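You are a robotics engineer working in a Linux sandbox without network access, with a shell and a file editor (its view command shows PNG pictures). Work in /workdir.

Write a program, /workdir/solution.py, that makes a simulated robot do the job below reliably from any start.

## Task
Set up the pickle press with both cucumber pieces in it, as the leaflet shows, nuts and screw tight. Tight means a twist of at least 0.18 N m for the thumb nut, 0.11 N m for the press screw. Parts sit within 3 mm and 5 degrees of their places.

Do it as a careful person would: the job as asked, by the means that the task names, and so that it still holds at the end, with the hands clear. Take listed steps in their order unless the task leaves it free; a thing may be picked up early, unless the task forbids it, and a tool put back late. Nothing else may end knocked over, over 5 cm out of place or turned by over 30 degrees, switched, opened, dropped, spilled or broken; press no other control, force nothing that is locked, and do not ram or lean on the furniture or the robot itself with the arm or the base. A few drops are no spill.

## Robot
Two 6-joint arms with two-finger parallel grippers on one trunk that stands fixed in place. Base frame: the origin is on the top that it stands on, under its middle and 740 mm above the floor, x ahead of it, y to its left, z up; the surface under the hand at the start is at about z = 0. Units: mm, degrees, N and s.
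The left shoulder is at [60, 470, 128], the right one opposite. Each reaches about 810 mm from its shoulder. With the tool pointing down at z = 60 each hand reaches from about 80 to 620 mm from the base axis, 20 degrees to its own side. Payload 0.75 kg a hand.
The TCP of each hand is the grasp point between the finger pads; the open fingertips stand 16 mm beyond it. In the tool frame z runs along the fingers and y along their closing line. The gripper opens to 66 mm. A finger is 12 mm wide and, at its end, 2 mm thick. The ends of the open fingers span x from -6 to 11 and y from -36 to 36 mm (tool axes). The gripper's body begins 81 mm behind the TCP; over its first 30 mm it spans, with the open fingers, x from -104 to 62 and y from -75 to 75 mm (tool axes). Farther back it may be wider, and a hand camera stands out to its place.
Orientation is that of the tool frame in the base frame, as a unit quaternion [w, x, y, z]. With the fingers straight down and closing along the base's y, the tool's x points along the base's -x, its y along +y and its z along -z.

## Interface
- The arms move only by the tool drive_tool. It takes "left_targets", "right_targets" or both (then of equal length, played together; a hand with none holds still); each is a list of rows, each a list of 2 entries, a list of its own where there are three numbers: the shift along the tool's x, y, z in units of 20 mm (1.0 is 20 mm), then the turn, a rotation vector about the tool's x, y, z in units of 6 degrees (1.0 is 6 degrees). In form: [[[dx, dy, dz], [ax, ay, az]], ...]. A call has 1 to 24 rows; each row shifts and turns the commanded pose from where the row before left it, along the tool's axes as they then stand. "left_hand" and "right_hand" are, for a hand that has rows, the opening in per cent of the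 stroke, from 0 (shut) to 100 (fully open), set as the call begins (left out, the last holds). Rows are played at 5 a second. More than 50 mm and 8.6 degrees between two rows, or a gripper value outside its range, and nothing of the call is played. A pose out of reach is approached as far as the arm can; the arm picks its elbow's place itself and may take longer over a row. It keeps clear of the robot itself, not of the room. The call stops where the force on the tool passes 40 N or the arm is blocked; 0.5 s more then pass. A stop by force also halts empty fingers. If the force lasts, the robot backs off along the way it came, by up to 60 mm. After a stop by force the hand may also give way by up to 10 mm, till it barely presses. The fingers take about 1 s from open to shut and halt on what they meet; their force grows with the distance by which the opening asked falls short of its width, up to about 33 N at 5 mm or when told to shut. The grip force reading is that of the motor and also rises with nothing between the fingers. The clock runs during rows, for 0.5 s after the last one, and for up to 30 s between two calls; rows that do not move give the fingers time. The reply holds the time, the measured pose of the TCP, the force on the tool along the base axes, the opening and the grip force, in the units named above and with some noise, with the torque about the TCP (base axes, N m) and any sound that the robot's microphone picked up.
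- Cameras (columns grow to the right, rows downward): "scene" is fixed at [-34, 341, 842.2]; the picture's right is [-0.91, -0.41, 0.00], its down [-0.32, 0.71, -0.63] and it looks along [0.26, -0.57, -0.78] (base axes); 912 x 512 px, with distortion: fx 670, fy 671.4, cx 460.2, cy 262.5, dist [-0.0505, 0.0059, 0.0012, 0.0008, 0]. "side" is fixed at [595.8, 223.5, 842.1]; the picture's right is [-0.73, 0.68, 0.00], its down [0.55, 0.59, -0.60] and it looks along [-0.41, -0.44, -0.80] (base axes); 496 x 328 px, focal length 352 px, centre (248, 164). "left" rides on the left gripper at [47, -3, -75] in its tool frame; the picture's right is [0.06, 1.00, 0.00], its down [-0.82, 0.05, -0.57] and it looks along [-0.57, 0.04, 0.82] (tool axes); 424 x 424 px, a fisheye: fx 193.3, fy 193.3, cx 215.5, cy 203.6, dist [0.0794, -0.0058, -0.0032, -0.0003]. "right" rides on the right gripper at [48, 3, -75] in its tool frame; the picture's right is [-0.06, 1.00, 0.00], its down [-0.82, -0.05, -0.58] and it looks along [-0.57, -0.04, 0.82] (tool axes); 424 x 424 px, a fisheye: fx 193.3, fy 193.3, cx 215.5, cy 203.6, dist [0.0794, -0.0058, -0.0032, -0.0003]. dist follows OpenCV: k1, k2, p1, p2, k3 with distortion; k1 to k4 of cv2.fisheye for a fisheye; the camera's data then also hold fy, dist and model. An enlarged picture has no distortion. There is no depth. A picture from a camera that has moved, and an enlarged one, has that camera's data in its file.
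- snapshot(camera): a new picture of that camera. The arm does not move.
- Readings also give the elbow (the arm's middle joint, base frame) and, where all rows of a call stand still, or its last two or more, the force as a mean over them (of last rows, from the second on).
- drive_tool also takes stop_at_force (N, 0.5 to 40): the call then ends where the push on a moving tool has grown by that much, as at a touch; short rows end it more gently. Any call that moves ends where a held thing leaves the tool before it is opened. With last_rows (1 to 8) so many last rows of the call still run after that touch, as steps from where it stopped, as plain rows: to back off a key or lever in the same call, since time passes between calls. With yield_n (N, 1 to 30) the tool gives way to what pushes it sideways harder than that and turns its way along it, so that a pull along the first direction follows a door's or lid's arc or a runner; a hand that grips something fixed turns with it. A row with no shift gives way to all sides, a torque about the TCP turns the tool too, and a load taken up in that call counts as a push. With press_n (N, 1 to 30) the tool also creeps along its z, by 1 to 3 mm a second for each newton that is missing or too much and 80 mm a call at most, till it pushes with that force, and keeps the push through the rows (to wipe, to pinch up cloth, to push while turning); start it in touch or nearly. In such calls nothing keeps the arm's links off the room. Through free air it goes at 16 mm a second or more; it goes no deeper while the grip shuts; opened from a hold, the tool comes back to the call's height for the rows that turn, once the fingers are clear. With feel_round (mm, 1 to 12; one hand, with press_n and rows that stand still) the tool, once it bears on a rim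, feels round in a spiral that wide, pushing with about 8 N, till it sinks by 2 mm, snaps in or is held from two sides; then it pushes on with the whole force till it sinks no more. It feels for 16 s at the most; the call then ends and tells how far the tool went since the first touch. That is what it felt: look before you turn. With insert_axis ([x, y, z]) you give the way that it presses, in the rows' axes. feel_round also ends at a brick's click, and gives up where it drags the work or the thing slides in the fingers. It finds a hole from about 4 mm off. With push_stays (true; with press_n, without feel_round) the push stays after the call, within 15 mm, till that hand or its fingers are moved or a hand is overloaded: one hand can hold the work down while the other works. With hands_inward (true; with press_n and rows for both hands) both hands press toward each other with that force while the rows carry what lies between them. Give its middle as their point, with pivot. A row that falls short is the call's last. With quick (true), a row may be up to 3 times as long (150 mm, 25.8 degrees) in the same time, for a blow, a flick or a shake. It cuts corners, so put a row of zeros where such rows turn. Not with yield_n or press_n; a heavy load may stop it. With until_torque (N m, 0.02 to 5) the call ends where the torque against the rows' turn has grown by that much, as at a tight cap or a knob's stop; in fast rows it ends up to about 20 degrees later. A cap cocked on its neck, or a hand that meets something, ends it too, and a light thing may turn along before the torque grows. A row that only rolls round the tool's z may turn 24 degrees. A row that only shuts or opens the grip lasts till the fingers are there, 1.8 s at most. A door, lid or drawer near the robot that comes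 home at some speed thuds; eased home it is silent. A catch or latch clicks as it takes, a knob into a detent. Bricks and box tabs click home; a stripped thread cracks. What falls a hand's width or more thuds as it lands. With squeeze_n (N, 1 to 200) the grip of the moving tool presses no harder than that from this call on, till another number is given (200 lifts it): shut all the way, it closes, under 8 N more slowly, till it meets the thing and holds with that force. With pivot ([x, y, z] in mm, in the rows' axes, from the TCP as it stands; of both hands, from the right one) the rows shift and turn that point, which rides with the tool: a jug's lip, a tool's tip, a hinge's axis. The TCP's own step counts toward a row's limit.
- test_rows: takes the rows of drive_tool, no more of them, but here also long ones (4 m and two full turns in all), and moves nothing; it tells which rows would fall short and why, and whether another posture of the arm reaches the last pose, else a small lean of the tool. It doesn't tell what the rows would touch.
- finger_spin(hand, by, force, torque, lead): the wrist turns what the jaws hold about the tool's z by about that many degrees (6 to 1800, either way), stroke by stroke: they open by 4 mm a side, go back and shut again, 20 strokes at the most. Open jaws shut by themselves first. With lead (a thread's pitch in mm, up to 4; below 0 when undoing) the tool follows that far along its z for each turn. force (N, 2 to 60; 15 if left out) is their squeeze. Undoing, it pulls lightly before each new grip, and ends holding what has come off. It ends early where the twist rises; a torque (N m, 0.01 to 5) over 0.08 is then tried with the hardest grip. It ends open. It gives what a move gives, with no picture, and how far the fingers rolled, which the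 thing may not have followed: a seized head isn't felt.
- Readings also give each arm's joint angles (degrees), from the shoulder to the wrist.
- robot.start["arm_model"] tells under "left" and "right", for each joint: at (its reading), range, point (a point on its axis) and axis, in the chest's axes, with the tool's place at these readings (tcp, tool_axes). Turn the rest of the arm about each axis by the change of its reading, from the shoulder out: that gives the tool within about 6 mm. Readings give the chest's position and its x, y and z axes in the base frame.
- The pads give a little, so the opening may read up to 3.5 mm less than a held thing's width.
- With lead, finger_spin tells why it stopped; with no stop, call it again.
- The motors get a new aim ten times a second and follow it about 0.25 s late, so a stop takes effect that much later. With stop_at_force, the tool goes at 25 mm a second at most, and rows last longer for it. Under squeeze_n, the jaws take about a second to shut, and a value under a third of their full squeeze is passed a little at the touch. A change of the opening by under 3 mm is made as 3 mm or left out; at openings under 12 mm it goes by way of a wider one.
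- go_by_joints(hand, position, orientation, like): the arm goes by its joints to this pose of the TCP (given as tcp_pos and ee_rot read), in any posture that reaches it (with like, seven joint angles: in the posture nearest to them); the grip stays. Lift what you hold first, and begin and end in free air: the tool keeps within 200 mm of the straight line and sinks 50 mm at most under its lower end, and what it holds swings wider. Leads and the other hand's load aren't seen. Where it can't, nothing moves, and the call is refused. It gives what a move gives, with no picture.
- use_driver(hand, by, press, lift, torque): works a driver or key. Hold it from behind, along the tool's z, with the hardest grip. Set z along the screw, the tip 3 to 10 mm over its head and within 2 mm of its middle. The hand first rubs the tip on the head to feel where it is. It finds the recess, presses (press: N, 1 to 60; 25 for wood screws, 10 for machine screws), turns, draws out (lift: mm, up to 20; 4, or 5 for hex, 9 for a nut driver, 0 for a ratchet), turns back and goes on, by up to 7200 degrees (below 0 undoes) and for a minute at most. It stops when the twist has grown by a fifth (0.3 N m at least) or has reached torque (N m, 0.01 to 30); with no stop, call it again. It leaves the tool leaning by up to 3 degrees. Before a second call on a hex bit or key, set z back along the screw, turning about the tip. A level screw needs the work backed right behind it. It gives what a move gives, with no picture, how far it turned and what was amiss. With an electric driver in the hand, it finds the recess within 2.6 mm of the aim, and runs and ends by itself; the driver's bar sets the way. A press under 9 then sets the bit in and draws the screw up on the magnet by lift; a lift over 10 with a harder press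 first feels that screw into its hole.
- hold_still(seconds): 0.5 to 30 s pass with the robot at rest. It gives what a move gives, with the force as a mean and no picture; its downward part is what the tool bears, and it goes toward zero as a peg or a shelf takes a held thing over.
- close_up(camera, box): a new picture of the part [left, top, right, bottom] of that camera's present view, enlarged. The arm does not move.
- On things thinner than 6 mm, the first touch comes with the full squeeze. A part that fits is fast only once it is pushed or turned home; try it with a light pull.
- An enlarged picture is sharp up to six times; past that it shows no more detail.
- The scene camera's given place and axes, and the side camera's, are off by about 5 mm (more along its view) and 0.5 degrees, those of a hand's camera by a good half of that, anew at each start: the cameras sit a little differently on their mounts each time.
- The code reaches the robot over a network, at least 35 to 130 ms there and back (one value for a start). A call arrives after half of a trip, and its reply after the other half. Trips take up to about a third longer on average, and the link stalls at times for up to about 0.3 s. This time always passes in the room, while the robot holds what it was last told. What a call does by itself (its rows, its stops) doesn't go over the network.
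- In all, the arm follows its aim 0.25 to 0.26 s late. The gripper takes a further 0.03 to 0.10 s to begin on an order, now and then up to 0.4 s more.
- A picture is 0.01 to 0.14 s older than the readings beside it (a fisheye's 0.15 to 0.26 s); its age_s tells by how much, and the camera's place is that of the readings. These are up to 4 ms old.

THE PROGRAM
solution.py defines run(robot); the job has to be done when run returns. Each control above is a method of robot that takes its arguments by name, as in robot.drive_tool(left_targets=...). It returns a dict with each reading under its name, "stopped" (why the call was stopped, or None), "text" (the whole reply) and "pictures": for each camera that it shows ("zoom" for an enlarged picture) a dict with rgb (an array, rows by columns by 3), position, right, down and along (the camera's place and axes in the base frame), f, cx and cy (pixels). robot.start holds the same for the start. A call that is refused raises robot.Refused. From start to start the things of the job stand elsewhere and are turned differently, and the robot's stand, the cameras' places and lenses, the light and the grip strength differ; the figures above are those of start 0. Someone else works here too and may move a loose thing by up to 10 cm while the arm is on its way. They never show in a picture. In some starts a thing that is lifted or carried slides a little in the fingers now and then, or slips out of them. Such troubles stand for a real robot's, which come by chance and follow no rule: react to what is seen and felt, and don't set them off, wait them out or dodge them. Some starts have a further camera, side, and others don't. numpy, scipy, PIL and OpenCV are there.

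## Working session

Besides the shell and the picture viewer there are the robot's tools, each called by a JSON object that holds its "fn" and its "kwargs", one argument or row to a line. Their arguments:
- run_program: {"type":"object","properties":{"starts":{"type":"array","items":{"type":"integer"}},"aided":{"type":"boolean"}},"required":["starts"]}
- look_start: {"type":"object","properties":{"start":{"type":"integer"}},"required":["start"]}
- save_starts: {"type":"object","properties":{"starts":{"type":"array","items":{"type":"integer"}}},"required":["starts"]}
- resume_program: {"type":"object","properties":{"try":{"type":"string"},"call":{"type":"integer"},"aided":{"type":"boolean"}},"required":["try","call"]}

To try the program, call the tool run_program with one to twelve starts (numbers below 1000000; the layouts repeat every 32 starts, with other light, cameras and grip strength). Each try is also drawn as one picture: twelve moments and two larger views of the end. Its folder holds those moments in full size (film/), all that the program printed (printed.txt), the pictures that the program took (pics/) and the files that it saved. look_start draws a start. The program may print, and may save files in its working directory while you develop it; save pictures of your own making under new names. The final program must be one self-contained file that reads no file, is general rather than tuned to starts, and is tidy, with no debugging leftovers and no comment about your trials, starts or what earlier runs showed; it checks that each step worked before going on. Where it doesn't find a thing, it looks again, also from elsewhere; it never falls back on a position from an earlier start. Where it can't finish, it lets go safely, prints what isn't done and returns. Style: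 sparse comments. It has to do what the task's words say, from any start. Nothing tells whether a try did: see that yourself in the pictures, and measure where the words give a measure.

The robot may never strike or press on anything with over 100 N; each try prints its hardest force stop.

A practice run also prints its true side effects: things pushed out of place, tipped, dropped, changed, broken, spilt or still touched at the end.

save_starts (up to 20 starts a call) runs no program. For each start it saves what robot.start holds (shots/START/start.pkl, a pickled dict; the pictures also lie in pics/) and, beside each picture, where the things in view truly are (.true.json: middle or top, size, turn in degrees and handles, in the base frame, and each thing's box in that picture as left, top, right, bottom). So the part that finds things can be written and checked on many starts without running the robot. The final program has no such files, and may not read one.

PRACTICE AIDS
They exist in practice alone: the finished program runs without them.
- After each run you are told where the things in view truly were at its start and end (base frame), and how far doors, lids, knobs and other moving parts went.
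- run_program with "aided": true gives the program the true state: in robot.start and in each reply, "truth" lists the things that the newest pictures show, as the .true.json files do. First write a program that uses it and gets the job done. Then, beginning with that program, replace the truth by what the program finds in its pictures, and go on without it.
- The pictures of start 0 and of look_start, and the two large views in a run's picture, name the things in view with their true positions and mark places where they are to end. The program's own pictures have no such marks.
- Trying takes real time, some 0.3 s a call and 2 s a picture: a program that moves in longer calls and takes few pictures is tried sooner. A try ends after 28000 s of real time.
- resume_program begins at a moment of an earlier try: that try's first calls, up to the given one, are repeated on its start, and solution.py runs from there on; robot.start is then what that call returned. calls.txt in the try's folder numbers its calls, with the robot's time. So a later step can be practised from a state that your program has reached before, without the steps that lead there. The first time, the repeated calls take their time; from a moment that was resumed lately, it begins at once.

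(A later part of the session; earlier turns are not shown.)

```bash
cd /workdir; sed -n 700,1120p solution.py
```

```text
        best[np.hypot(x - x[i], y - y[i]) < max(0.7 * min(length, width), 0.3 * length)] = -1
    return out


def lying(kind, x, y, floor, yaw, fallen):
    """The ways in which a thing may lie whose colour shows at this place."""
    if kind == "nut" and fallen:
        ways = [(flat(x, y, floor, yaw), RESTING)] + [
            (flat(x, y, floor + 13, way) @ turn(y=90) @ shift(z=-9), RESTING) for way in range(0, 360, 30)]
    elif kind == "yoke" and fallen:
        ways = [(flat(x, y, floor, yaw), RESTING), (flat(x, y, floor + 17, yaw) @ inv(ON_EDGE), RESTING)]
    elif kind == "cucumber":
        ways = [(flat(x, y, floor + CUCUMBER_R + 1, yaw) @ turn(y=90), vec(30, 30, 3, 4, 4, 20))]
    elif kind == "screw":
        ways = [(flat(x, y, floor + 21, yaw + flip) @ turn(y=-lean), vec(30, 30, 1, 1.5, 1.5, 20))
                for flip in (0, 180) for lean in (90, 68)] + [(shift(x, y, floor + KNOB_HALF) @ turn(x=180), RESTING)]
    else:
        ways = [(flat(x, y, floor, yaw), RESTING)]
    return [Thing(kind, T, sigma) for T, sigma in ways]


def best_views(views, thing, count):
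    def worth(view):
        uv = view.project(thing.p + np.mgrid[-1:2, -1:2, 0:1].reshape(3, -1).T * min(PATTERNS[thing.kind][2:4]) / 2)
        return view.shows(uv).mean() * view.f[0] / norm(view.origin - thing.p) * unit(view.origin - thing.p)[2]
    return sorted(views, key=worth, reverse=True)[:count]


def find(kind, views, others=(), area=TABLE, floor=0.0, count=4, fallen=False):
    """Things of this kind whose outlines fit the views, the most convincing first."""
    found = []
    for score, x, y, yaw in candidates(kind, views, others, area, floor, count):
        ways = lying(kind, x, y, floor, yaw, fallen)
        for thing in ways:
            fit(best_views(views, thing, 4), [thing], (8, 4, 2), others)
            if kind == "nut" and thing.support > 0.75:
                break
        thing = max(ways, key=lambda t: t.support * (t.seen if kind == "screw" else 1))
        thing.score = score
        if thing.support > 0.35 and thing.seen >= 12 and norm(thing.p[:2] - (x, y)) < 20:
            found.append(thing)
    return sorted(found, key=lambda t: -t.score * t.support)


def right_way(view, nut):
    """The pose of a nut that lies flat, turned over if need be: only its underside shows the round hub."""
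    middle = apply(nut.T, (0, 0, NUT_H / 2))
    if 45 < tilt(nut.T) < 135 or unit(view.origin - middle)[2] < 0.75:
        return nut.T
    r, a = np.mgrid[6.3:10.5:0.3, 0:2 * np.pi:0.036]
    face = sample(view.rgb, view.project(middle + np.dstack([r * np.cos(a), r * np.sin(a), 0 * r + NUT_H / 2])))
    hub = np.abs(np.diff(face, axis=0)).mean() > 1.35 * np.abs(np.diff(face, axis=1)).mean()
    return nut.T if hub == (tilt(nut.T) > 90) else nut.T @ shift(z=NUT_H) @ turn(x=180)


# ---------------------------------------------------------------- the room

class Room:
    """What is known to stand round the robot."""

    def __init__(self):
        self.parts, self.hands, self.frame, self.home = [], [], None, None
        self.fixtures = [Thing("trunk", pose(), solids=[(104, 104, 52, 0, 70, 0, 0), (64, 64, 32, 0, 900, 0, 0)])] + [
            Thing("mount", shift(60, y, 0), solids=[(216, 212, 85, 0, 93, 0, 0), (140, 140, 70, 0, 160, 0, 0),
                                                    (110, 90, 5, 0, 80, -110, 0)]) for y in (-470, 470)]

    def all(self, kind):
        return [t for t in self.parts if t.kind == kind]

    def without(self, *things):
        return [t for t in self.parts if t not in things]

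    def edge(self):
        """The room is known to be free only a little beyond the parts and the right arm's mount."""
        return min([t.p[1] for t in self.parts] + [-470]) - 92

    def gaps(self, balls, skip=()):
        """For each obstacle, how far each set of balls keeps from it; the last is the leaflet's possible place."""
        P, r = balls[..., :3], balls[..., 3]
        x, y, z = np.moveaxis(P, -1, 0)
        gaps = [t.distance(P) for t in self.without(*skip) + self.hands + self.fixtures]
        gaps.append(y - self.edge())
        fx, fy = self.frame.p[:2] if self.frame else (np.inf, 0)
        gaps.append(np.maximum.reduce([(fx + 88 - x) * 0.89 + z * 0.45, np.abs(y - fy) - 300, z - 270]))
        return np.minimum((np.array(gaps) - r).min(-1), 1e3)


# ---------------------------------------------------------------- moving an arm

STILL = [[0, 0, 0], [0, 0, 0]]
OPEN = 66.0
# By how much a joint's aim has to lead it, going backward and forward; its growth with reach; how far it may vary.
LAG = np.array([(-0.17, -2.22, -0.6, 0, -0.2, 0), (0.14, -0.2, 0.15, 0, -0.2, 0)])
LAG_REACH = np.array([(0, -2.1, 0, 0, 0, 0), (0, -1.1, 0, 0, 0, 0)])
LAG_RANGE = vec(0.25, 0.7, 0.8, 0.3, 0.6, 0.2)
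WRIST = np.arange(6) > 2  # these joints stick and slip by coarse steps
ROUGH, FAIR, FINE = vec(2, 2, 3, 2, 2, 2), vec(0.8, 0.8, 1.5, 1, 1, 1), vec(0.4, 0.4, 1.5, 1, 1, 2)


class Arm:
    """One arm. Its joints lag behind their aim by friction and sag, which are learned as it goes."""

    def __init__(self, robot, name, room):
        self.robot, self.name, self.room = robot, name, room
        self.side = 1 if name == "left" else -1
        self.shoulder = vec(60, 470 * self.side, 128)
        self.held = self.grip = self.grasp = self.gain = None
        self.read(robot.start)
        self.rig = Rig(self.shoulder, inv(chain(self.shoulder, self.q)[0]) @ camera_pose(robot.start["pictures"][name]))
        self.aim, self.aim_known = self.q.copy(), False
        self.lag, self.way, self.failures = LAG.copy(), np.zeros(6), []

    def read(self, reply):
        self.reply, self.width = reply, float(reply[self.name + "_gripper_width"])
        self.twist = reply[self.name + "_ft_torque"][2]
        q = np.delete(reply[self.name + "_joint angles"], 2) * vec(-self.side, 1, 1, -self.side, 1, -self.side)
        tcp = pose(reply[self.name + "_tcp_pos"], Rotation.from_quat(np.roll(reply[self.name + "_ee_rot"], -1)).as_matrix())
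        J = twists(self.shoulder, q)
        self.q = q + np.linalg.solve(J.T @ J + np.eye(6), J.T @ between(chain(self.shoulder, q)[0], tcp))
        if self.held:
            self.held.T = self.T @ inv(self.grasp)

    @property
    def T(self):
        return self.rig.tool(self.q)

    def reaches(self, T, margin=0.0):
        q = self.rig.solve(T)
        return bool(np.all((q > Q_LOW + margin) & (q < Q_HIGH - margin))) and self.elbow_room(q) > 0

    def elbow_room(self, q):
        """How far the top of the upper arm, which swings back for near poses, keeps from the room's edge."""
        return self.shoulder[1] + UPPER * np.sin(np.radians(q[1])) * np.sin(np.radians(q[0])) - 32 - self.room.edge()

    def balls(self, q, load):
        """The hand with its load and the forearm, as balls."""
        T, _, points = chain(self.shoulder, q + self.rig.offsets(q))
        centres = np.vstack([apply(T, load[:, :3]), np.linspace(points[3], points[2], 5)[1:]])
        return np.column_stack([centres, np.r_[load[:, 3], 28, 28, 28, 35]])

    def load(self, width):
        if not self.held:
            return hand_balls(width)
        skin = apply(inv(self.grasp), self.held.skin())
        return np.vstack([hand_balls(width), np.column_stack([skin, np.zeros(len(skin))])])

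    def drive(self, rows, opening=None, **options):
        """Tells whether all the rows were played."""
        if opening is not None:
            options[self.name + "_hand"] = float(np.clip(100 * opening / OPEN, 0, 100))
        for first in range(0, len(rows), 24):
            self.read(self.robot.drive_tool(**{self.name + "_targets": rows[first:first + 24]}, **options))
            if self.reply["stopped"] or "out of reach" in self.reply["text"]:
                self.forget_aim()
                return False
        return True

    def lags(self, q):
        return self.lag + LAG_REACH * self.rig.levers(q)[0]

    def forget_aim(self):
        self.aim, self.aim_known, self.way = self.q + self.lags(self.q).mean(0), False, np.zeros(6)

    def regain_aim(self):
        """In free air: gives the arm an absolute aim again."""
        if not self.aim_known:
            aim = self.q + self.lags(self.q).mean(0)
            T = chain(self.shoulder, aim)[0]
            try:
                reply = self.robot.go_by_joints(
                    hand=self.name, position=T[:3, 3].tolist(), like=list(self.reply[self.name + "_joint angles"]),
                    orientation=np.roll(Rotation.from_matrix(T[:3, :3]).as_quat(), 1).tolist())
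            except self.robot.Refused:
                return
            self.aim, self.aim_known = aim, True
            self.read(reply)

    def rows_along(self, aims, pace):
        """Rows that take the aim through these joint angles, at no more than pace mm a row."""
        dense = [self.aim]
        for q in aims:
            dense += list(np.linspace(dense[-1], q, 2 + int(np.abs(q - dense[-1]).max() / 3))[1:])
        poses = [chain(self.shoulder, q)[0] for q in dense]
        steps = np.array([between(A, B) for A, B in zip(poses, poses[1:])])
        cost = np.max([norm(steps[:, :3], axis=1) / pace, norm(steps[:, 3:], axis=1) / 7.5,
                       np.abs(np.diff(dense, axis=0)).max(1) / 9], axis=0)
        total = np.r_[0, np.cumsum(cost + 1e-9)]
        rows, A = [], poses[0]
        for s in np.linspace(0, total[-1], 2 + int(total[-1]))[1:]:
            B = chain(self.shoulder, np.array([np.interp(s, total, column) for column in np.transpose(dense)]))[0]
            step, A = inv(A) @ B, B
            rows.append([(step[:3, 3] / 20).tolist(), (rotvec(step) / 6).tolist()])
        self.aim = dense[-1]
        return rows

    def leading_rows(self, legs, pace):
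        """Rows that take the joints through the legs' angles; also which joints they use, and where these end."""
        at, used, rows = self.q.copy(), WRIST.copy(), []
        for leg in legs:
            aims = []
            for q in leg:
                moves = np.abs(q - at) > 0.02
                self.way[moves], at[moves] = np.sign(q - at)[moves], q[moves]
                used |= moves
                aims.append(np.where(used, at + np.choose(self.way > 0, self.lags(at)), self.aim))
            rows += self.rows_along(aims, pace) + [STILL]
        return rows, used, at

    def resting_rows(self, press=0.0, pull=(0, 0, 0)):
        """Rows that aim at the middle of the friction, or beside it by pull; the shoulder bears down by press."""
        self.way = np.zeros(6)
        lead = self.lags(self.q).mean(0)[:3] + (0, press, 0) + inv(twists(self.shoulder, self.q)[:3, :3]) @ pull
        return self.rows_along([np.r_[self.q[:3] + lead, self.aim[3:]]], 40)

    def rolling_rows(self, by, pace=23.5):
        count = 1 + int(abs(by) / pace)
        self.aim = self.aim + vec(0, 0, 0, 0, 0, by)
        return [[[0, 0, 0], [0, 0, by / count / 6]]] * count

    def play(self, legs, pace=40, still=2, learn=True, **options):
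        rows, used, at = self.leading_rows(legs, pace)
        if not self.drive(rows + [STILL] * (still - 1), **options):
            return False
        if learn and self.aim_known:
            share = np.where(WRIST, 0.25, 0.8 * used * np.array([self.way < 0, self.way > 0]))
            self.lag = np.clip(self.lag + share * (at - self.q), LAG - LAG_RANGE, LAG + LAG_RANGE)
        return True

    def line(self, A, B):
        steps = 1 + int(max(norm(between(A, B)[:3]) / 8, norm(between(A, B)[3:]) / 4))
        return [self.rig.solve(self.within_reach(blend(A, B, s))) for s in np.linspace(0, 1, steps + 1)[1:]]

    def within_reach(self, T, bend=Q_LOW[2]):
        """T, moved toward the shoulder or away from it, and leaned, as far as the arm needs."""
        inward = np.r_[unit((self.shoulder - T[:3, 3] + HAND * T[:3, 2])[:2]), 0]
        for _ in range(200):
            q = self.rig.solve(T)
            if q[2] <= bend or self.elbow_room(q) <= 0:
                T = shift(*inward * (1.5 if q[2] <= bend else -3)) @ T
            elif q[4] > Q_HIGH[4]:
                T = nudge(T, np.r_[0, 0, 0, -0.5 * chain(self.shoulder, q)[1][4]])
            else:
                break
        return T

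    def leaning(self, T):
        """T, leaned about the TCP as far as the arm needs to reach it with ease."""
        axis = np.cross(unit((T[:3, 3] - self.shoulder) * (1, 1, 0)), (0, 0, 1))
        poses = [nudge(T, np.r_[0, 0, 0, axis * lean]) for lean in sorted(range(-30, 31, 3), key=abs)]
        return next((P for P in poses if self.reaches(P, 8)), self.within_reach(T))

    def go(self, *poses, **options):
        return self.play([self.line(A, B) for A, B in zip((self.T,) + poses, poses)], **options)

    def miss(self, T, tip):
        """The twist that is lacking to T, and the twist that each joint gives, both at a point of the tool."""
        J, lever = twists(self.shoulder, self.q), self.T[:3, :3] @ tip
        J[:3] += np.radians(np.cross(J[3:].T, lever)).T
        return between(self.T @ pose(tip), T @ pose(tip)), J

    def settle(self, T, tolerance, rounds=6, tip=vec(0, 0, 16)):
        """Small moves, each by those joints that promise the least error, until the tool is at T."""
        for left in range(rounds, -1, -1):
            error, J = self.miss(T, tip)
            error, J, options = error / tolerance, J / tolerance[:, None], []
            if np.abs(error).max() < 1 or not left:
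                return bool(np.abs(error).max() < 1)
            for use in itertools.product((0, 1), repeat=6):
                K = J * use
                dq = np.linalg.solve(K.T @ K + 1e-3 * np.eye(6), K.T @ error)
                jitter = np.where(WRIST, 0.15, 0.04 + 0.08 * np.ptp(LAG, axis=0) * (dq * self.way < 0))
                options.append((norm(error - K @ dq) ** 2 + norm(K * jitter) ** 2, dq))
            if not self.play([[self.q + min(options[1:], key=lambda o: o[0])[1]]]):
                return False

    def dip(self, T, tip):
        """The leg of a short move of a point of the tool to its place in T, with the wrist held still."""
        error, J = self.miss(T, tip)
        step = np.r_[np.linalg.solve(J[:3, :3], error[:3]), 0, 0, 0]
        return [self.q + step * share for share in (0.5, 1)]

    def sink(self, T, tip=vec(0, 0, 16), near=2.5):
        """Goes down to T, pushing harder while it stays short; tells whether it got there."""
        for more in (0, 3, 7):
            if -self.miss(T, tip)[0][2] < near or not self.play([self.dip(shift(z=-more) @ T, tip)], pace=5, learn=False):
                break
        return -self.miss(T, tip)[0][2] < near

    def slide(self, T, way, tip=vec(0, 0, 16)):
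        """Bears down on what lies under the fingertips in T, and takes it a short way along."""
        T, lead = shift(z=T[2, 3] - self.T[2, 3]) @ self.T, vec(0, 0, -4)
        for _ in range(6):
            self.play([self.dip(pose(lead) @ T, tip)], pace=5, learn=False)
            lacking = self.miss(pose(way) @ T, tip)[0][:2]
            if norm(lacking) < 0.5:
                return
            lead[:2] += 0.7 * lacking

    def rolled(self, T):
        """T, turned about its z to where the last joint stands now."""
        return T @ turn(z=self.q[5] - self.rig.solve(T)[5])

    def route(self, T, width):
        """The lowest way up, over and down to T that keeps clear of everything, or else the clearest."""
        here, load, best = self.T, self.load(width), None
        for z, lean in itertools.product(np.arange(min(max(here[2, 3], T[2, 3]), 260), 345, 20), (False, True)):
            raised = [shift(z=max(0, z - P[2, 3])) @ P for P in (here, T)]
            A, B = (self.leaning(P) if lean else self.within_reach(P, Q_LOW[2] + 10) for P in raised)
            if lean and np.allclose([A, B], raised):
                continue
            a, b = self.rig.solve(A), self.rig.solve(B)
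            over = list(np.linspace(a, b, 2 + int(np.abs(b - a).max() / 3)))[1:]
            legs = [self.line(here, A)] * int(norm(between(here, A)) > 3) + [over]
            legs += [self.line(B, T)] * int(norm(between(B, T)) > 0.01)
            lack = self.tightness([self.q] + [q for leg in legs for q in leg], load)
            if best is None or lack < best[0] - 1:
                best = lack, legs
            if lack < 1:
                break
        return best[1]

    def tightness(self, path, load):
        """How much clearance a path lacks; right at its ends it may be as near to things as the ends are."""
        balls = np.array([self.balls(q, load) for q in path])
        gaps = np.vstack([self.room.gaps(balls, [self.held]), (balls[..., 2] - balls[..., 3]).min(1)])
        xy = np.array([self.rig.tool(q)[:2, 3] for q in path])
        need = np.minimum(*(gaps[:, [end]] - 3 + norm(xy - xy[end], axis=1) / 2 for end in (0, -1)))
        limits = 10 * np.max(path[1:] - Q_HIGH), -5 - min(map(self.elbow_room, path))
        return np.maximum(0, np.r_[(np.minimum(need, 24) - gaps).max(1), limits]).sum()

    def travel(self, T, opening=None, still=2):
        """Goes to T through free air, more slowly after a stop; it ends early where it loses its load."""
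        width = self.width
        for pace in (32 if self.held else 45, 20, 12):
            self.regain_aim()
            if self.play(self.route(T, max(self.width, opening or 0)), pace, still, opening=opening):
                return
            if self.held and self.width < width / 2:
                return
            self.lift(30, pace=15, learn=False)
        raise Failed(f"the {self.name} arm is held up on its way")

    def lift(self, height, **options):
        return self.go(shift(z=height) @ self.T, **options)

    def fingers(self, opening, **options):
        self.drive([STILL] * 2, opening, **options)

    def look(self):
        view = View(self.robot.snapshot(camera=self.name)["pictures"][self.name], self.rig, self.q, self.width)
        self.gain = view.gain
        return view

    def magnify(self, view, points):
        """An enlarged picture of that part of the view which holds the points."""
        uv = np.clip(view.project(points), 0, view.size - 1)
        half = np.clip(np.ptp(uv, axis=0).max() / 2 + 8, 36, 150)
        middle = np.clip((uv.min(0) + uv.max(0)) / 2, half, view.size - 1 - half)
        reply = self.robot.close_up(camera=self.name, box=[int(v) for v in np.r_[middle - half, middle + half]])
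        return View(reply["pictures"]["zoom"], self.rig, self.q, self.width, self.gain)

    def vantage(self, point, distance, yaw=0.0, sway=0.0, slant=0.0, offset=35.0):
        """A clear pose with the point in the open part of the picture; the tool leans if it has to."""
        outward, load = heading(point - self.shoulder), self.load(OPEN)
        for lean, extra, more in itertools.product(sorted(range(-35, 50, 7), key=abs), (0, 40, 80), (0, 30, -30)):
            R = turn(z=outward) @ turn(y=-slant - lean) @ turn(x=sway) @ turn(z=yaw + more) @ DOWN
            T = pose(point) @ R @ shift(-offset, 0, -distance - extra)
            if self.reaches(T, 8) and self.room.gaps(self.balls(self.rig.solve(T), load), [self.held]).min() > 15:
                return T
        return None


# ---------------------------------------------------------------- getting to know the table

WANTED = (("cucumber", 2), ("board", 1), ("screw", 1), ("yoke", 1), ("lid", 1), ("stand", 1), ("nut", 2), ("dish", 1),
          ("cartridge", 1))
BYSTANDERS = ("board", "stand", "cartridge")
# Places to look at (x, y toward the arm's own side, the hand's turn) so that the whole table is seen.
LOOKOUTS = ((370, 430, 50), (310, 300, -30), (180, 290, 0), (150, 140, -30), (330, 130, 20))
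MORE_LOOKOUTS = ((260, 420, -40), (470, 330, 0), (480, 170, -40), (430, 40, 30), (270, 30, -40), (260, 190, 60), (90, 220, 40))


class Survey:
    """Finds the parts, and with them how each arm and camera truly lies."""

    def __init__(self, robot):
        self.robot, self.room = robot, Room()
        self.arms = [Arm(robot, name, self.room) for name in ("right", "left")]
        self.views = []

    @staticmethod
    def look_round(arm, lookouts):
        views = []
        for x, y, yaw in lookouts:
            T = arm.vantage(vec(x, y * arm.side, 0), 270, -yaw * arm.side)
            if T is not None:
                arm.travel(T, OPEN, still=4)
                views.append(arm.look())
        return views

    @staticmethod
    def park(arm):
        T = shift(300, 390 * arm.side, 290) @ DOWN
        if norm(between(arm.T, T)[:3]) > 40:
            arm.travel(arm.rolled(T) if arm.held else T, None if arm.held else OPEN)

    @staticmethod
    def locate_camera(arm, views):
        """Takes the camera's place on the hand from where the open fingers show."""
        rig, shifts = arm.rig, []
        for view in views:
            fingers = Fingers(view)
            fit([view], [fingers], (10, 6, 3, 1.5, 1))
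            shifts += [(inv(view.tool) @ fingers.T)[:3, 3]] * (fingers.support > 0.75)
        if not shifts:
            raise Failed(f"the {arm.name} hand's camera does not show the fingers")
        rig.x[8:11] -= np.median(shifts, 0)
        rig.mean[8:11], rig.sigma[8:11] = rig.x[8:11], 0.2
        for view in views:
            view.place()
            view.mask = view.hand_mask(view.tool, view.width)
```

```bash
cd /workdir; sed -n 1120,1600p solution.py
```

```text
            view.mask = view.hand_mask(view.tool, view.width)

    def sight_frame(self, view):
        area = around(self.room.frame.p, 220) if self.room.frame else TABLE
        for score, x, y, yaw in candidates("frame", [view], (), area, 0, 2):
            frame = Thing("frame", flat(x, y, 0, yaw), vec(30, 30, 20, 5, 5, 20))
            fit([view], [frame], (20, 12, 6, 3, 2))
            if score > 0.5 and frame.support > 0.8 and frame.seen > 110:
                return frame
        return None

    def add_frame_view(self, view):
        """Lays the view onto the frame, then lets the arm's figures take up the difference."""
        seen, room = self.sight_frame(view), self.room
        if seen is None:
            return False
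        if room.frame is None:
            room.frame = Thing("frame", flat(*seen.p[:2], 0, heading(seen.T[:3, 0])))
            room.parts.append(room.frame)
        view.lay_onto(room.frame, nearest(halves(seen.T), room.frame.T))
        self.views.append(view)
        fit(self.views, [room.frame], (3, 2), calibrate=True)
        return True

    def calibrate(self, arm):
        spare = self.look_round(arm, LOOKOUTS)
        self.locate_camera(arm, spare)
        if not (self.room.frame or any(map(self.add_frame_view, spare))):
            raise Failed("the press frame was not found")
        good = 0
        for yaw, sway, distance in ((0, 0, 250), (65, 16, 230), (-65, -16, 230), (-20, 20, 210), (20, -20, 270),
                                    (90, 0, 260), (-90, 0, 260), (0, 0, 300)):
            T = arm.vantage(self.room.frame.p, distance, yaw, sway)
            if T is not None and good < 5 and T[2, 3] > 170:
                arm.travel(T, still=4)
                good += self.add_frame_view(arm.look())
        if good < 3:
            raise Failed(f"the {arm.name} hand's camera did not get a clear view of the frame")
        self.park(arm)
        return [v for v in spare if v not in self.views]

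    def identify(self):
        """Adds the things that the views show; returns the kinds that the job needs and still lacks."""
        room = self.room
        for kind, count in WANTED:
            for _ in range(count - len(room.all(kind))):
                room.parts += find(kind, self.views, room.parts, count=3)[:1]
        return [kind for kind, count in WANTED if len(room.all(kind)) < count and kind not in BYSTANDERS]

    def survey(self):
        for arm in self.arms:
            self.park(arm)
        spare = [view for arm in self.arms for view in self.calibrate(arm)]
        for view in spare:
            view.place()
        self.views += spare
        room, lacking = self.room, self.identify()
        for arm in self.arms:
            if lacking:
                self.views += self.look_round(arm, MORE_LOOKOUTS)
                self.park(arm)
                lacking = self.identify()
        if lacking:
            raise Failed(f"the {lacking[0]} was not found")
        marks = [t for t in room.parts if t.kind in ("frame", "dish", "lid", "yoke", "stand", "cucumber") and t.support > 0.5]
        fit(self.views, marks, (6, 3, 2, 1.5), room.parts, calibrate=True)
        for thing in room.without(*marks):
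            fit(best_views(self.views, thing, 4), [thing], (6, 3, 2), room.parts)
        self.views, room.home = [], room.frame.p.copy()


# ---------------------------------------------------------------- choosing grips

HOVER = 50.0
COMFORT = {"cucumber": 3, "screw": 25}  # the room that the hand likes to have round it at the part's goal
LEANS = ((0, 0), (16, 4), (-16, 4), (28, 8), (-28, 8))
TIPPING = ((40, -50, 0), (-50, 40, 12), (0, 0, 25), (20, 20, 30), (-20, -20, 30))  # first lean, last lean, cost

# G is the tool's pose in the part's frame; a grip that is not final serves only to move the part elsewhere.
Grip = namedtuple("Grip", "G opening width cost final")
Move = namedtuple("Move", "cost arm grip goal final")
NO_MOVE = Move(np.inf, None, None, None, False)


def pinch(x, y, z, yaw, lean):
    """The tool from above with its fingertips at this place, leaning about the closing line."""
    return flat(x, y, z + 0.09 * abs(lean), yaw) @ DOWN @ shift(z=-4) @ turn(y=lean) @ shift(z=-12)


def unrolled(thing):
    """The pose of a cucumber or screw with its y axis level; a screw may also stand on its knob."""
    axis = thing.T[:3, 2]
    if thing.kind == "cucumber":
        return flat(*thing.p, heading(axis)) @ turn(y=tilt(thing.T))
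    if thing.kind == "screw" and axis[2] < -0.8:
        return flat(*thing.p, heading(thing.p - (60, np.copysign(470, thing.p[1]), 0))) @ turn(x=180)
    if thing.kind == "screw":
        return flat(*thing.p, heading(-axis)) @ turn(y=-tilt(thing.T))
    return thing.T


def screw_grips():
    """A lying screw can be stood up only with the hand leaning over its knob and the camera on the side of its shaft."""
    grips = [Grip(pinch(0, 0, -5, yaw, 0) @ shift(-1.5), 60, 42, 6, True) for yaw in range(0, 360, 45)]
    for flip, roll in itertools.product((0, 180), (0, 20, -20)):
        def at(z, lean, back):
            return shift(z=z) @ turn(z=roll) @ turn(y=90 - lean) @ turn(z=flip) @ DOWN @ shift(-3, 0, -back)

        for (lean, cost), opening in itertools.product(LEANS, (52,) if roll else (60, 51)):
            final = flip == 180 and lean > 20
            cost = cost * (not final) + (60 - opening) / 3 + abs(roll) / 3
            grips.append(Grip(at(0, lean, 9 if roll else 3), opening, 42, cost, final))
        grips += [Grip(at(-28, lean, 6), 26, 12, 4 + abs(roll) / 5 - lean / 4, False) for lean in (0, -20, -45)]
    return grips


def grips_of(thing):
    kind, rounds, grips = thing.kind, range(0, 360, 20), []
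    if kind == "screw":
        return screw_grips()
    for lean, cost in LEANS + ((4, 2), (-4, 2)) * (kind == "nut"):
        if kind == "dish":
            walls = [(x, s * (DISH_W - DISH_WALL) / 2, 0, abs(x) / 3) for s in (-1, 1) for x in (-20, 0, 20)]
            walls += [(s * (DISH_L - DISH_WALL) / 2, 0, 90, 12) for s in (-1, 1)]
            grips += [Grip(pinch(x, y, DISH_H - 24, yaw + flip, lean), 26, DISH_WALL, cost + more, True)
                      for x, y, yaw, more in walls for flip in (0, 180)]
        elif kind == "cucumber":
            grips += [Grip(turn(y=-90) @ turn(x=roll) @ pinch(x, 0, -7, flip, lean), opening, 30,
                           cost + abs(x) / 6 + abs(roll) / 5 + (48 - opening) / 3, True)
                      for x in (0, -25, 25) for flip in (0, 180) for roll, opening in ((0, 48), (0, 38), (15, 40), (-15, 40))]
        elif kind == "yoke":
            grips += [Grip(turn(z=flip) @ pinch(x, 0, 3, 0, lean), 52, 34, 3 * cost + abs(x - 20) / 8, True)
                      for x in (-45, -20, 0, 20, 45) for flip in (0, 180)]
        else:
            grips += [Grip(pinch(0, 0, 12 if kind == "lid" else 5, yaw, lean) @ shift(-2), 46, 28, cost,
                           kind == "lid" or abs(lean) < 5) for yaw in rounds]
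    return grips


def awkwardness(arm, T, opening, skip, comfort=12.0):
    """What speaks against a pose of the hand; infinite if it cannot be taken."""
    if not arm.reaches(T) or not arm.reaches(shift(z=6) @ T):
        return np.inf
    q = arm.rig.solve(T)
    balls = arm.balls(q, hand_balls(opening))
    body = balls[balls[:, 3] > 0]
    if tilt(T) < 160:
        balls = np.vstack([balls, body - np.r_[HOVER * T[:3, 2], 0]])
    gaps = arm.room.gaps(balls, skip)
    tight = min(gaps[:-1].min(), (body[:, 2] - body[:, 3]).min() - 6)
    if tight < 0.5:
        return np.inf
    limits = np.minimum(q - Q_LOW, Q_HIGH - q)
    return (18 * max(0, 1 - tight / comfort) ** 2 + max(0, 15 - gaps[-1]) / 4 + np.maximum(0, 12 - limits).sum() / 3
            + max(0, 15 - arm.elbow_room(q)) / 4 + abs(q[5]) / 90 + 10 * sum(norm(between(T, F)) < 14 for F in arm.failures))


def free_spots(room, thing):
    """Places on the table where the thing has room, the best first."""
    skin, spots = thing.skin(), []
    base = {"cucumber": shift(z=CUCUMBER_R) @ turn(y=90), "screw": shift(z=21) @ turn(y=-90)}.get(thing.kind, pose())
    turned = [turn(z=yaw) @ base for yaw in ((0,) if thing.kind == "nut" else range(0, 360, 30))]
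    balls = np.array([np.column_stack([apply(T, skin), np.zeros(len(skin))]) for T in turned])
    for x, y in itertools.product(range(130, 450, 25), range(-400, 260, 25)):
        for T, gap in zip(turned, room.gaps(balls + (x, y, 0, 0), [thing]).min(0)):
            if gap > 9:
                spots.append((max(0, 40 - gap) / 3 + norm(thing.p[:2] - (x, y)) / 150, shift(x, y) @ T))
    return sorted(spots, key=lambda s: s[0])


def tipping(arms, room, nut):
    """A quarter turn of an overturned nut toward upright, or a move to where there is room for that."""
    flipped, spots, moves = tilt(nut.T) > 135, free_spots(room, nut), []
    middle = apply(nut.T, (0, 0, 6 if flipped else 10))
    yaws = range(0, 360, 20) if flipped else heading(nut.T[:3, 2]) + vec(0, 180)

    def hand(x, y, z, yaw, lean):
        return flat(x, y, z, yaw) @ DOWN @ turn(y=lean) @ shift(-3.5, 0, -12)

    for arm in arms:
        near = [(cost, *T[:2, 3]) for cost, T in spots if 250 < norm(T[:2, 3] - arm.shoulder[:2]) < 580][:20]
        ends = [(cost + sum(awkwardness(arm, hand(x, y, 10, way, lean), 46, [nut], 30) for lean in TIPPING[0][:2]), x, y, way)
                for cost, x, y in near for way in range(0, 360, 30)]
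        for (cost, x, y, way), yaw, (first, last, more) in itertools.product(sorted(ends)[:1], yaws, TIPPING):
            G = inv(nut.T) @ hand(*middle, yaw, first)
            goal = hand(x, y, 0, way, last) @ inv(G)
            if tilt(goal) < tilt(nut.T) + 45:
                goal = shift(z=-apply(goal, nut.skin())[:, 2].min()) @ goal
                start = more + awkwardness(arm, nut.T @ G, 46, [nut], 30)
                moves.append(Move(start + cost, arm, Grip(G, 46, 28, 0, False), goal, False))
    return min(moves, key=lambda m: m.cost, default=NO_MOVE)


def plan(arms, room, thing, goals):
    """The next move of a part: straight to one of its goals, or to a spot from where that can be done."""
    if thing.kind in ("nut", "yoke") and tilt(thing.T) > 45:
        return tipping(arms, room, thing) if thing.kind == "nut" else NO_MOVE
    thing.T = unrolled(thing)
    skip, comfort = room.all(thing.kind) if thing.kind == "cucumber" else [thing], COMFORT.get(thing.kind, 12)
    starts, ends, moves = [], [], []
    for arm, grip in itertools.product(arms, grips_of(thing)):
        start = grip.cost + awkwardness(arm, thing.T @ grip.G, grip.opening, [thing])
        costs = [awkwardness(arm, goal @ grip.G, grip.width + 4, skip, comfort) for goal in goals if grip.final] or [np.inf]
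        starts.append((start, arm, grip))
        ends.append((min(costs) + grip.cost, arm, grip))
        moves.append(Move(start + min(costs), arm, grip, goals[np.argmin(costs)], True))
    best = min(moves, key=lambda m: m.cost)
    starts, ends = (sorted((o for o in options if o[0] < np.inf), key=lambda o: o[0])[:40] for options in (starts, ends))

    def cheapest(options, spot):
        found = np.inf, None, None
        for cost, arm, grip in options:
            if cost < found[0] and norm(spot[:2, 3] - arm.shoulder[:2]) < 680:
                found = min(found, (cost + awkwardness(arm, spot @ grip.G, grip.opening, [thing]), arm, grip),
                            key=lambda o: o[0])
        return found

    if starts and ends and best.cost > 18 + ends[0][0]:
        tried = 0
        for cost, spot in free_spots(room, thing):
            if tried > 40 or 14 + cost + starts[0][0] + ends[0][0] > best.cost:
                break
            second = cheapest(ends, spot)[0]
            first, arm, grip = cheapest(starts, spot) if second < np.inf else (np.inf, None, None)
            tried += first < np.inf
            best = min(best, Move(14 + cost + first + second, arm, grip, spot, False), key=lambda m: m.cost)
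    return best


def dragging(arms, room, thing):
    """An arm, its pose with the fingertips on top of a part that is hemmed in, and the shift that frees the part most."""
    skin = apply(thing.T, thing.skin())
    balls, top = np.column_stack([skin, np.zeros(len(skin))]), skin[:, 2].max()

    def freedom(way):
        gaps = room.gaps(balls + np.outer((0, 0.15, 0.4, 0.7, 1), np.r_[way, 0])[:, None], [thing]).min(0)
        return min(gaps[-1], 30) + 5 * min(0, gaps.min() - gaps[0])

    ways = [apply(turn(z=a), (length, 0, 0)) for length in (25, 45) for a in range(0, 360, 15)]
    if thing.kind == "yoke" and tilt(thing.T) > 45:
        ways = [thing.T[:3, 2] * (length, length, 0) for length in (-36, 36)]
    way = max(ways, key=freedom)
    poses = [flat(*skin.mean(0)[:2], top, yaw) @ DOWN @ shift(-4, 0, -16) for yaw in range(0, 360, 15)]
    cost, arm, T = min(((awkwardness(arm, T, 20, [thing]) + awkwardness(arm, pose(way) @ T, 20, [thing]), arm, T)
                        for arm in arms for T in poses), key=lambda o: o[0])
    if cost == np.inf:
        raise Failed(f"no hand can get at the {thing.kind}")
    return arm, inv(thing.T) @ T, pose(way)


# ---------------------------------------------------------------- picking and placing

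IN_HAND = vec(1.5, 0.8, 0.8, 1.0, 1.5, 1.5)
SLID = vec(6, 1.0, 6, 4, 12, 4)
FOLLOW = vec(6, 6, 1.5, 0.3, 0.3, 3)
SEATED, ASKEW = vec(3, 3, 0.5, 0.3, 0.3, 3), vec(6, 6, 6, 5, 5, 6)
LEDGES = {"board": 9, "yoke": YOKE_H, "dish": DISH_FLOOR, "lid": 8, "frame": BASE_TOP}
LENGTHWISE = {"yoke": vec(14, 0, 0), "cucumber": vec(0, 0, 14)}  # their flanks fit anywhere along this
ASTRAY = 6.0
TRIALS = ((0, 0), (0, 0), (1, 1), (-1, -1), (1, -1), (-1, 1))


class Handler(Survey):
    """Takes parts from where they lie to where they belong."""

    def __init__(self, robot):
        super().__init__(robot)
        self.placed, self.guide = [], None

    def other(self, arm):
        return self.arms[self.arms[0] is arm]

    def nearer(self, thing):
        return min(self.arms, key=lambda arm: norm(arm.shoulder - thing.p))

    def use(self, arm):
        self.park(self.other(arm))

    def refit(self, views, thing, guesses, axes=np.eye(3)):
        """Fits the thing anew from guesses (pose, spread, reach); a later one has to do clearly better to count."""
        best, others = None, self.room.without(thing)
        for T, sigma, reach in guesses:
            trial = Thing(thing.kind, T, sigma)
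            trial.axes = axes
            fit(views, [trial], np.geomspace(reach, 1.1, 2 + int(np.log2(reach))), others)
            if trial.support > 0.45 and trial.seen > (1.15 * best.seen if best else 11):
                best = trial
                if best.support > 0.85 and best.seen > 25:
                    break
        if best:
            thing.T, thing.support, thing.seen = best.T, best.support, best.seen
        return bool(best)

    def spot(self, thing, views, area):
        """Looks for a loose part. A small one may lie on something else; one view may take the leaflet's print for it."""
        others, small, finds = self.room.without(thing), thing.kind in ("cucumber", "nut", "screw"), []
        for base in [None] + [t for t in others if small and t.kind in LEDGES]:
            floor = base.p[2] + LEDGES[base.kind] if base else 0
            for found in find(thing.kind, views, others, around(base.p, 125) if base else area, floor, fallen=True):
                middle = apply(found.T, found.skin()).mean(0)
                borne = not base or base.distance(vec(*middle[:2], floor)) < 2
                printed = small and len(views) == 1 and middle[0] > self.room.home[0] + 115
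                if found.support > 0.5 and borne and not printed and all(t.distance(middle) > 3 for t in others):
                    finds.append(found)
        if finds:
            best = max(finds, key=lambda t: t.score * t.support * t.seen)
            thing.T, thing.sigma = best.T, best.sigma
        return bool(finds)

    def search(self, thing, arm):
        """Looks for a part that has gone: near its last place first, then all over the table."""
        for yaw in (0, 70, -70):
            T = arm.vantage(thing.p * (1, 1, 0), 240, yaw)
            if T is not None:
                arm.travel(T, OPEN, still=4)
                if self.spot(thing, [arm.look()], around(thing.p, 200)):
                    return
        for lookouts, seeker in itertools.product((LOOKOUTS, MORE_LOOKOUTS), (arm, self.other(arm))):
            self.use(seeker)
            if self.spot(thing, self.look_round(seeker, lookouts), TABLE):
                return
        raise Failed(f"the {thing.kind} was not found")

    def refresh(self, view, but):
        """Follows the loose things in a view that may have been moved."""
        for thing in self.room.without(self.room.frame, *self.placed, *but):
            if view.shows(view.project(apply(thing.T, thing.skin()))).mean() > 0.7 and apart(view.T, thing.T) < 260:
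                trial = Thing(thing.kind, thing.T, thing.sigma)
                fit([view], [trial], (4, 2), self.room.without(thing))
                if trial.support < 0.35:
                    self.spot(thing, [view], around(thing.p, 140))

    def close_look(self, arm, thing):
        wide = arm.look()
        return [wide, arm.magnify(wide, apply(thing.T, thing.skin()))]

    def approach(self, arm, thing, G):
        """Looks at a part from just short of the hand's pose on it, and returns that pose."""
        self.use(arm)
        planned = thing.T
        arm.travel(arm.within_reach(thing.T @ G @ shift(z=-HOVER)), OPEN, still=4)
        views = self.close_look(arm, thing)
        ways = np.outer((0, 1, -1, 2, -2, 3, -3), LENGTHWISE[thing.kind]) if thing.kind in LENGTHWISE else [vec(0, 0, 0)]
        if not self.refit(views, thing, [(thing.T @ pose(way), thing.sigma, 8) for way in ways]):
            if not self.spot(thing, views[:1], around(thing.p, 150)):
                self.search(thing, arm)
            raise Retry
        self.refresh(views[0], [thing])
        if thing.kind == "nut":
            thing.T = right_way(views[1], thing)
        if apart(planned, thing.T) > 6 or angle(planned[:3, 2], thing.T[:3, 2]) > 45:
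            raise Retry
        return thing.T @ G

    def drag(self, thing):
        """Where no grip will do, the fingertips bear on the part and draw it into the open, or topple a yoke on edge."""
        arm, G, way = dragging(self.arms, self.room, thing)
        T = self.approach(arm, thing, G)
        arm.go(shift(z=12) @ T, opening=20 * (thing.kind != "yoke"))
        arm.go(shift(z=-12) @ T, way @ shift(z=-12) @ T, pace=8, learn=False)
        arm.lift(HOVER, learn=False)
        self.search(thing, arm)

    def pick(self, arm, thing, grip):
        T = self.approach(arm, thing, grip.G)
        if awkwardness(arm, T, grip.opening, [thing]) == np.inf:
            raise Retry
        above = arm.within_reach(T @ shift(z=-min(HOVER, apply(thing.T, thing.skin())[:, 2].max() - T[2, 3] + 22)))
        arm.go(above, opening=grip.opening)
        arm.settle(above, vec(1.5, 1.5, 6, 2, 2, 2), 3)
        free = arm.go(T, pace=15) and norm(between(arm.T, T)[:3]) < 9
        if not (free and (arm.settle(T, vec(1.4, 1.4, 2, 2, 2, 2), 2) or arm.sink(T))):
            arm.failures.append(T)
            arm.go(arm.within_reach(T @ shift(z=-HOVER)), learn=False)
            raise Retry
        arm.fingers(0, squeeze_n=200)
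        if not self.holds(arm, grip):
            arm.failures.append(T)
            self.let_go(arm, grip.width)
            raise Retry
        inside = inv(arm.T) @ thing.T
        inside[1, 3] -= apply(inside, grip.G[:3, 3])[1]
        arm.held, arm.grip, arm.grasp = thing, grip, inv(inside)
        if thing in self.placed:
            self.placed.remove(thing)

    @staticmethod
    def holds(arm, grip):
        return grip.width - 8 < arm.width < grip.width + 5

    def let_go(self, arm, width, room=12.0):
        """Opens the fingers and draws them off the part."""
        arm.held = None
        arm.fingers(max(width, arm.width) + room)
        arm.go(arm.within_reach(arm.T @ shift(z=-HOVER)), pace=25, learn=False)

    def lose(self, arm):
        thing = arm.held
        arm.held = None
        arm.fingers(OPEN)
        self.search(thing, arm)
        raise Retry

    def measure_grasp(self, arm, views, firm=True):
        """Takes from the views how the part sits in the fingers, where it may have slid or pivoted."""
        thing = arm.held
        pivoted = [(arm.T @ shift(z=4) @ turn(y=by) @ shift(z=-4) @ inv(grasp), SLID, 10)
                   for by in (0, -12, 12, -24, 24) for grasp in [arm.grasp] + [arm.grip.G] * (not firm)]
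        seen = self.refit(views, thing, [(thing.T, IN_HAND, 3)] * firm + pivoted, arm.T[:3, :3])
        arm.grasp = inv(thing.T) @ arm.T
        return seen

    def inspect(self, arm, grip):
        """Makes sure of the part in the fingers; returns the wide and the enlarged view."""
        views = self.close_look(arm, arm.held)
        if not self.measure_grasp(arm, views) and grip.width < 8:
            self.lose(arm)
        return views

    def witness(self, arm, own):
        """A hand cannot see a held part lean toward its camera, so the other hand looks from the side."""
        other = self.other(arm)
        self.room.hands = [Thing("hand", arm.T, solids=HULL)]
        T = other.vantage(self.guide.p + (0, 0, 35), 130, slant=45, offset=-25)
        if T is not None:
            other.travel(T, OPEN, still=4)
            self.side_look(other, arm, own)
            self.park(other)
            arm.read(other.reply)
        self.room.hands = []

    def side_look(self, other, arm, own):
        thing, guide = arm.held, self.guide
        arm.read(other.reply)
        own.q = arm.q
        own.place()
        wide = other.look()
        close = other.magnify(wide, np.vstack([apply(thing.T, thing.skin()), guide.p]))
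        for view in (wide, close):
            view.mask |= view.hand_mask(arm.T, arm.width)
        seen = Thing(guide.kind, guide.T, FOLLOW)
        fit([wide, close], [seen], (10, 6, 3, 1.5, 1.1), self.room.without(guide))
        if seen.support > 0.45:
            close.lay_onto(guide, seen.T)
            self.measure_grasp(arm, [own, close], firm=False)

    def carry(self, arm, grip, goal, height, aside=0.0):
        """Takes the held part to this height over a goal, aside so as not to hide it."""
        arm.lift(12, pace=15, learn=False, still=1)
        if self.holds(arm, grip):
            arm.travel(arm.leaning(shift(z=height) @ goal @ arm.grasp @ shift(-aside)), still=4)
        if not self.holds(arm, grip):
            self.lose(arm)

    def lower(self, arm, goal, entry, tolerance):
        """Lets the part down to its goal, lined up where it enters, this much higher; gives the height that is left."""
        T, thing = goal @ arm.grasp, arm.held
        tip = apply(inv(arm.grasp), (0, 0, SCREW_TIP * (thing.kind == "screw")))
        over = shift(z=max(entry + 5, thing.p[2] - goal[2, 3])) @ T
        arm.go(*[over] * bool(apart(over, arm.T) > 5), shift(z=entry + 5) @ T, pace=15)
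        arm.settle(shift(z=entry + 4) @ T, tolerance, tip=tip)
        entered = arm.sink(shift(z=max(entry - 6, -1.5)) @ T, tip, 3)
        if entered and entry > 8 and (thing.kind != "yoke" or self.on_both_studs(arm, shift(z=entry) @ T, tip)):
            if entry > 12:
                arm.go(shift(z=-1) @ T, pace=6, learn=False)
            arm.sink(shift(z=-1) @ T, tip, 3)
        return thing.p[2] - goal[2, 3]

    def on_both_studs(self, arm, T, tip):
        """Eases the yoke on below T until both ends show to follow; on one stud alone it slopes, and would soon bind."""
        yoke = arm.held
        for depth in (6, 8.5, 11):
            if not arm.sink(shift(z=-depth) @ T, tip, 3):
                break
            self.inspect(arm, arm.grip)
            rise = POST_X * abs(yoke.T[2, 0])
            if yoke.p[2] + rise < self.room.frame.p[2] + STUD_TOP - 3.5:
                return True
            if rise > 4:
                break
        return False
```

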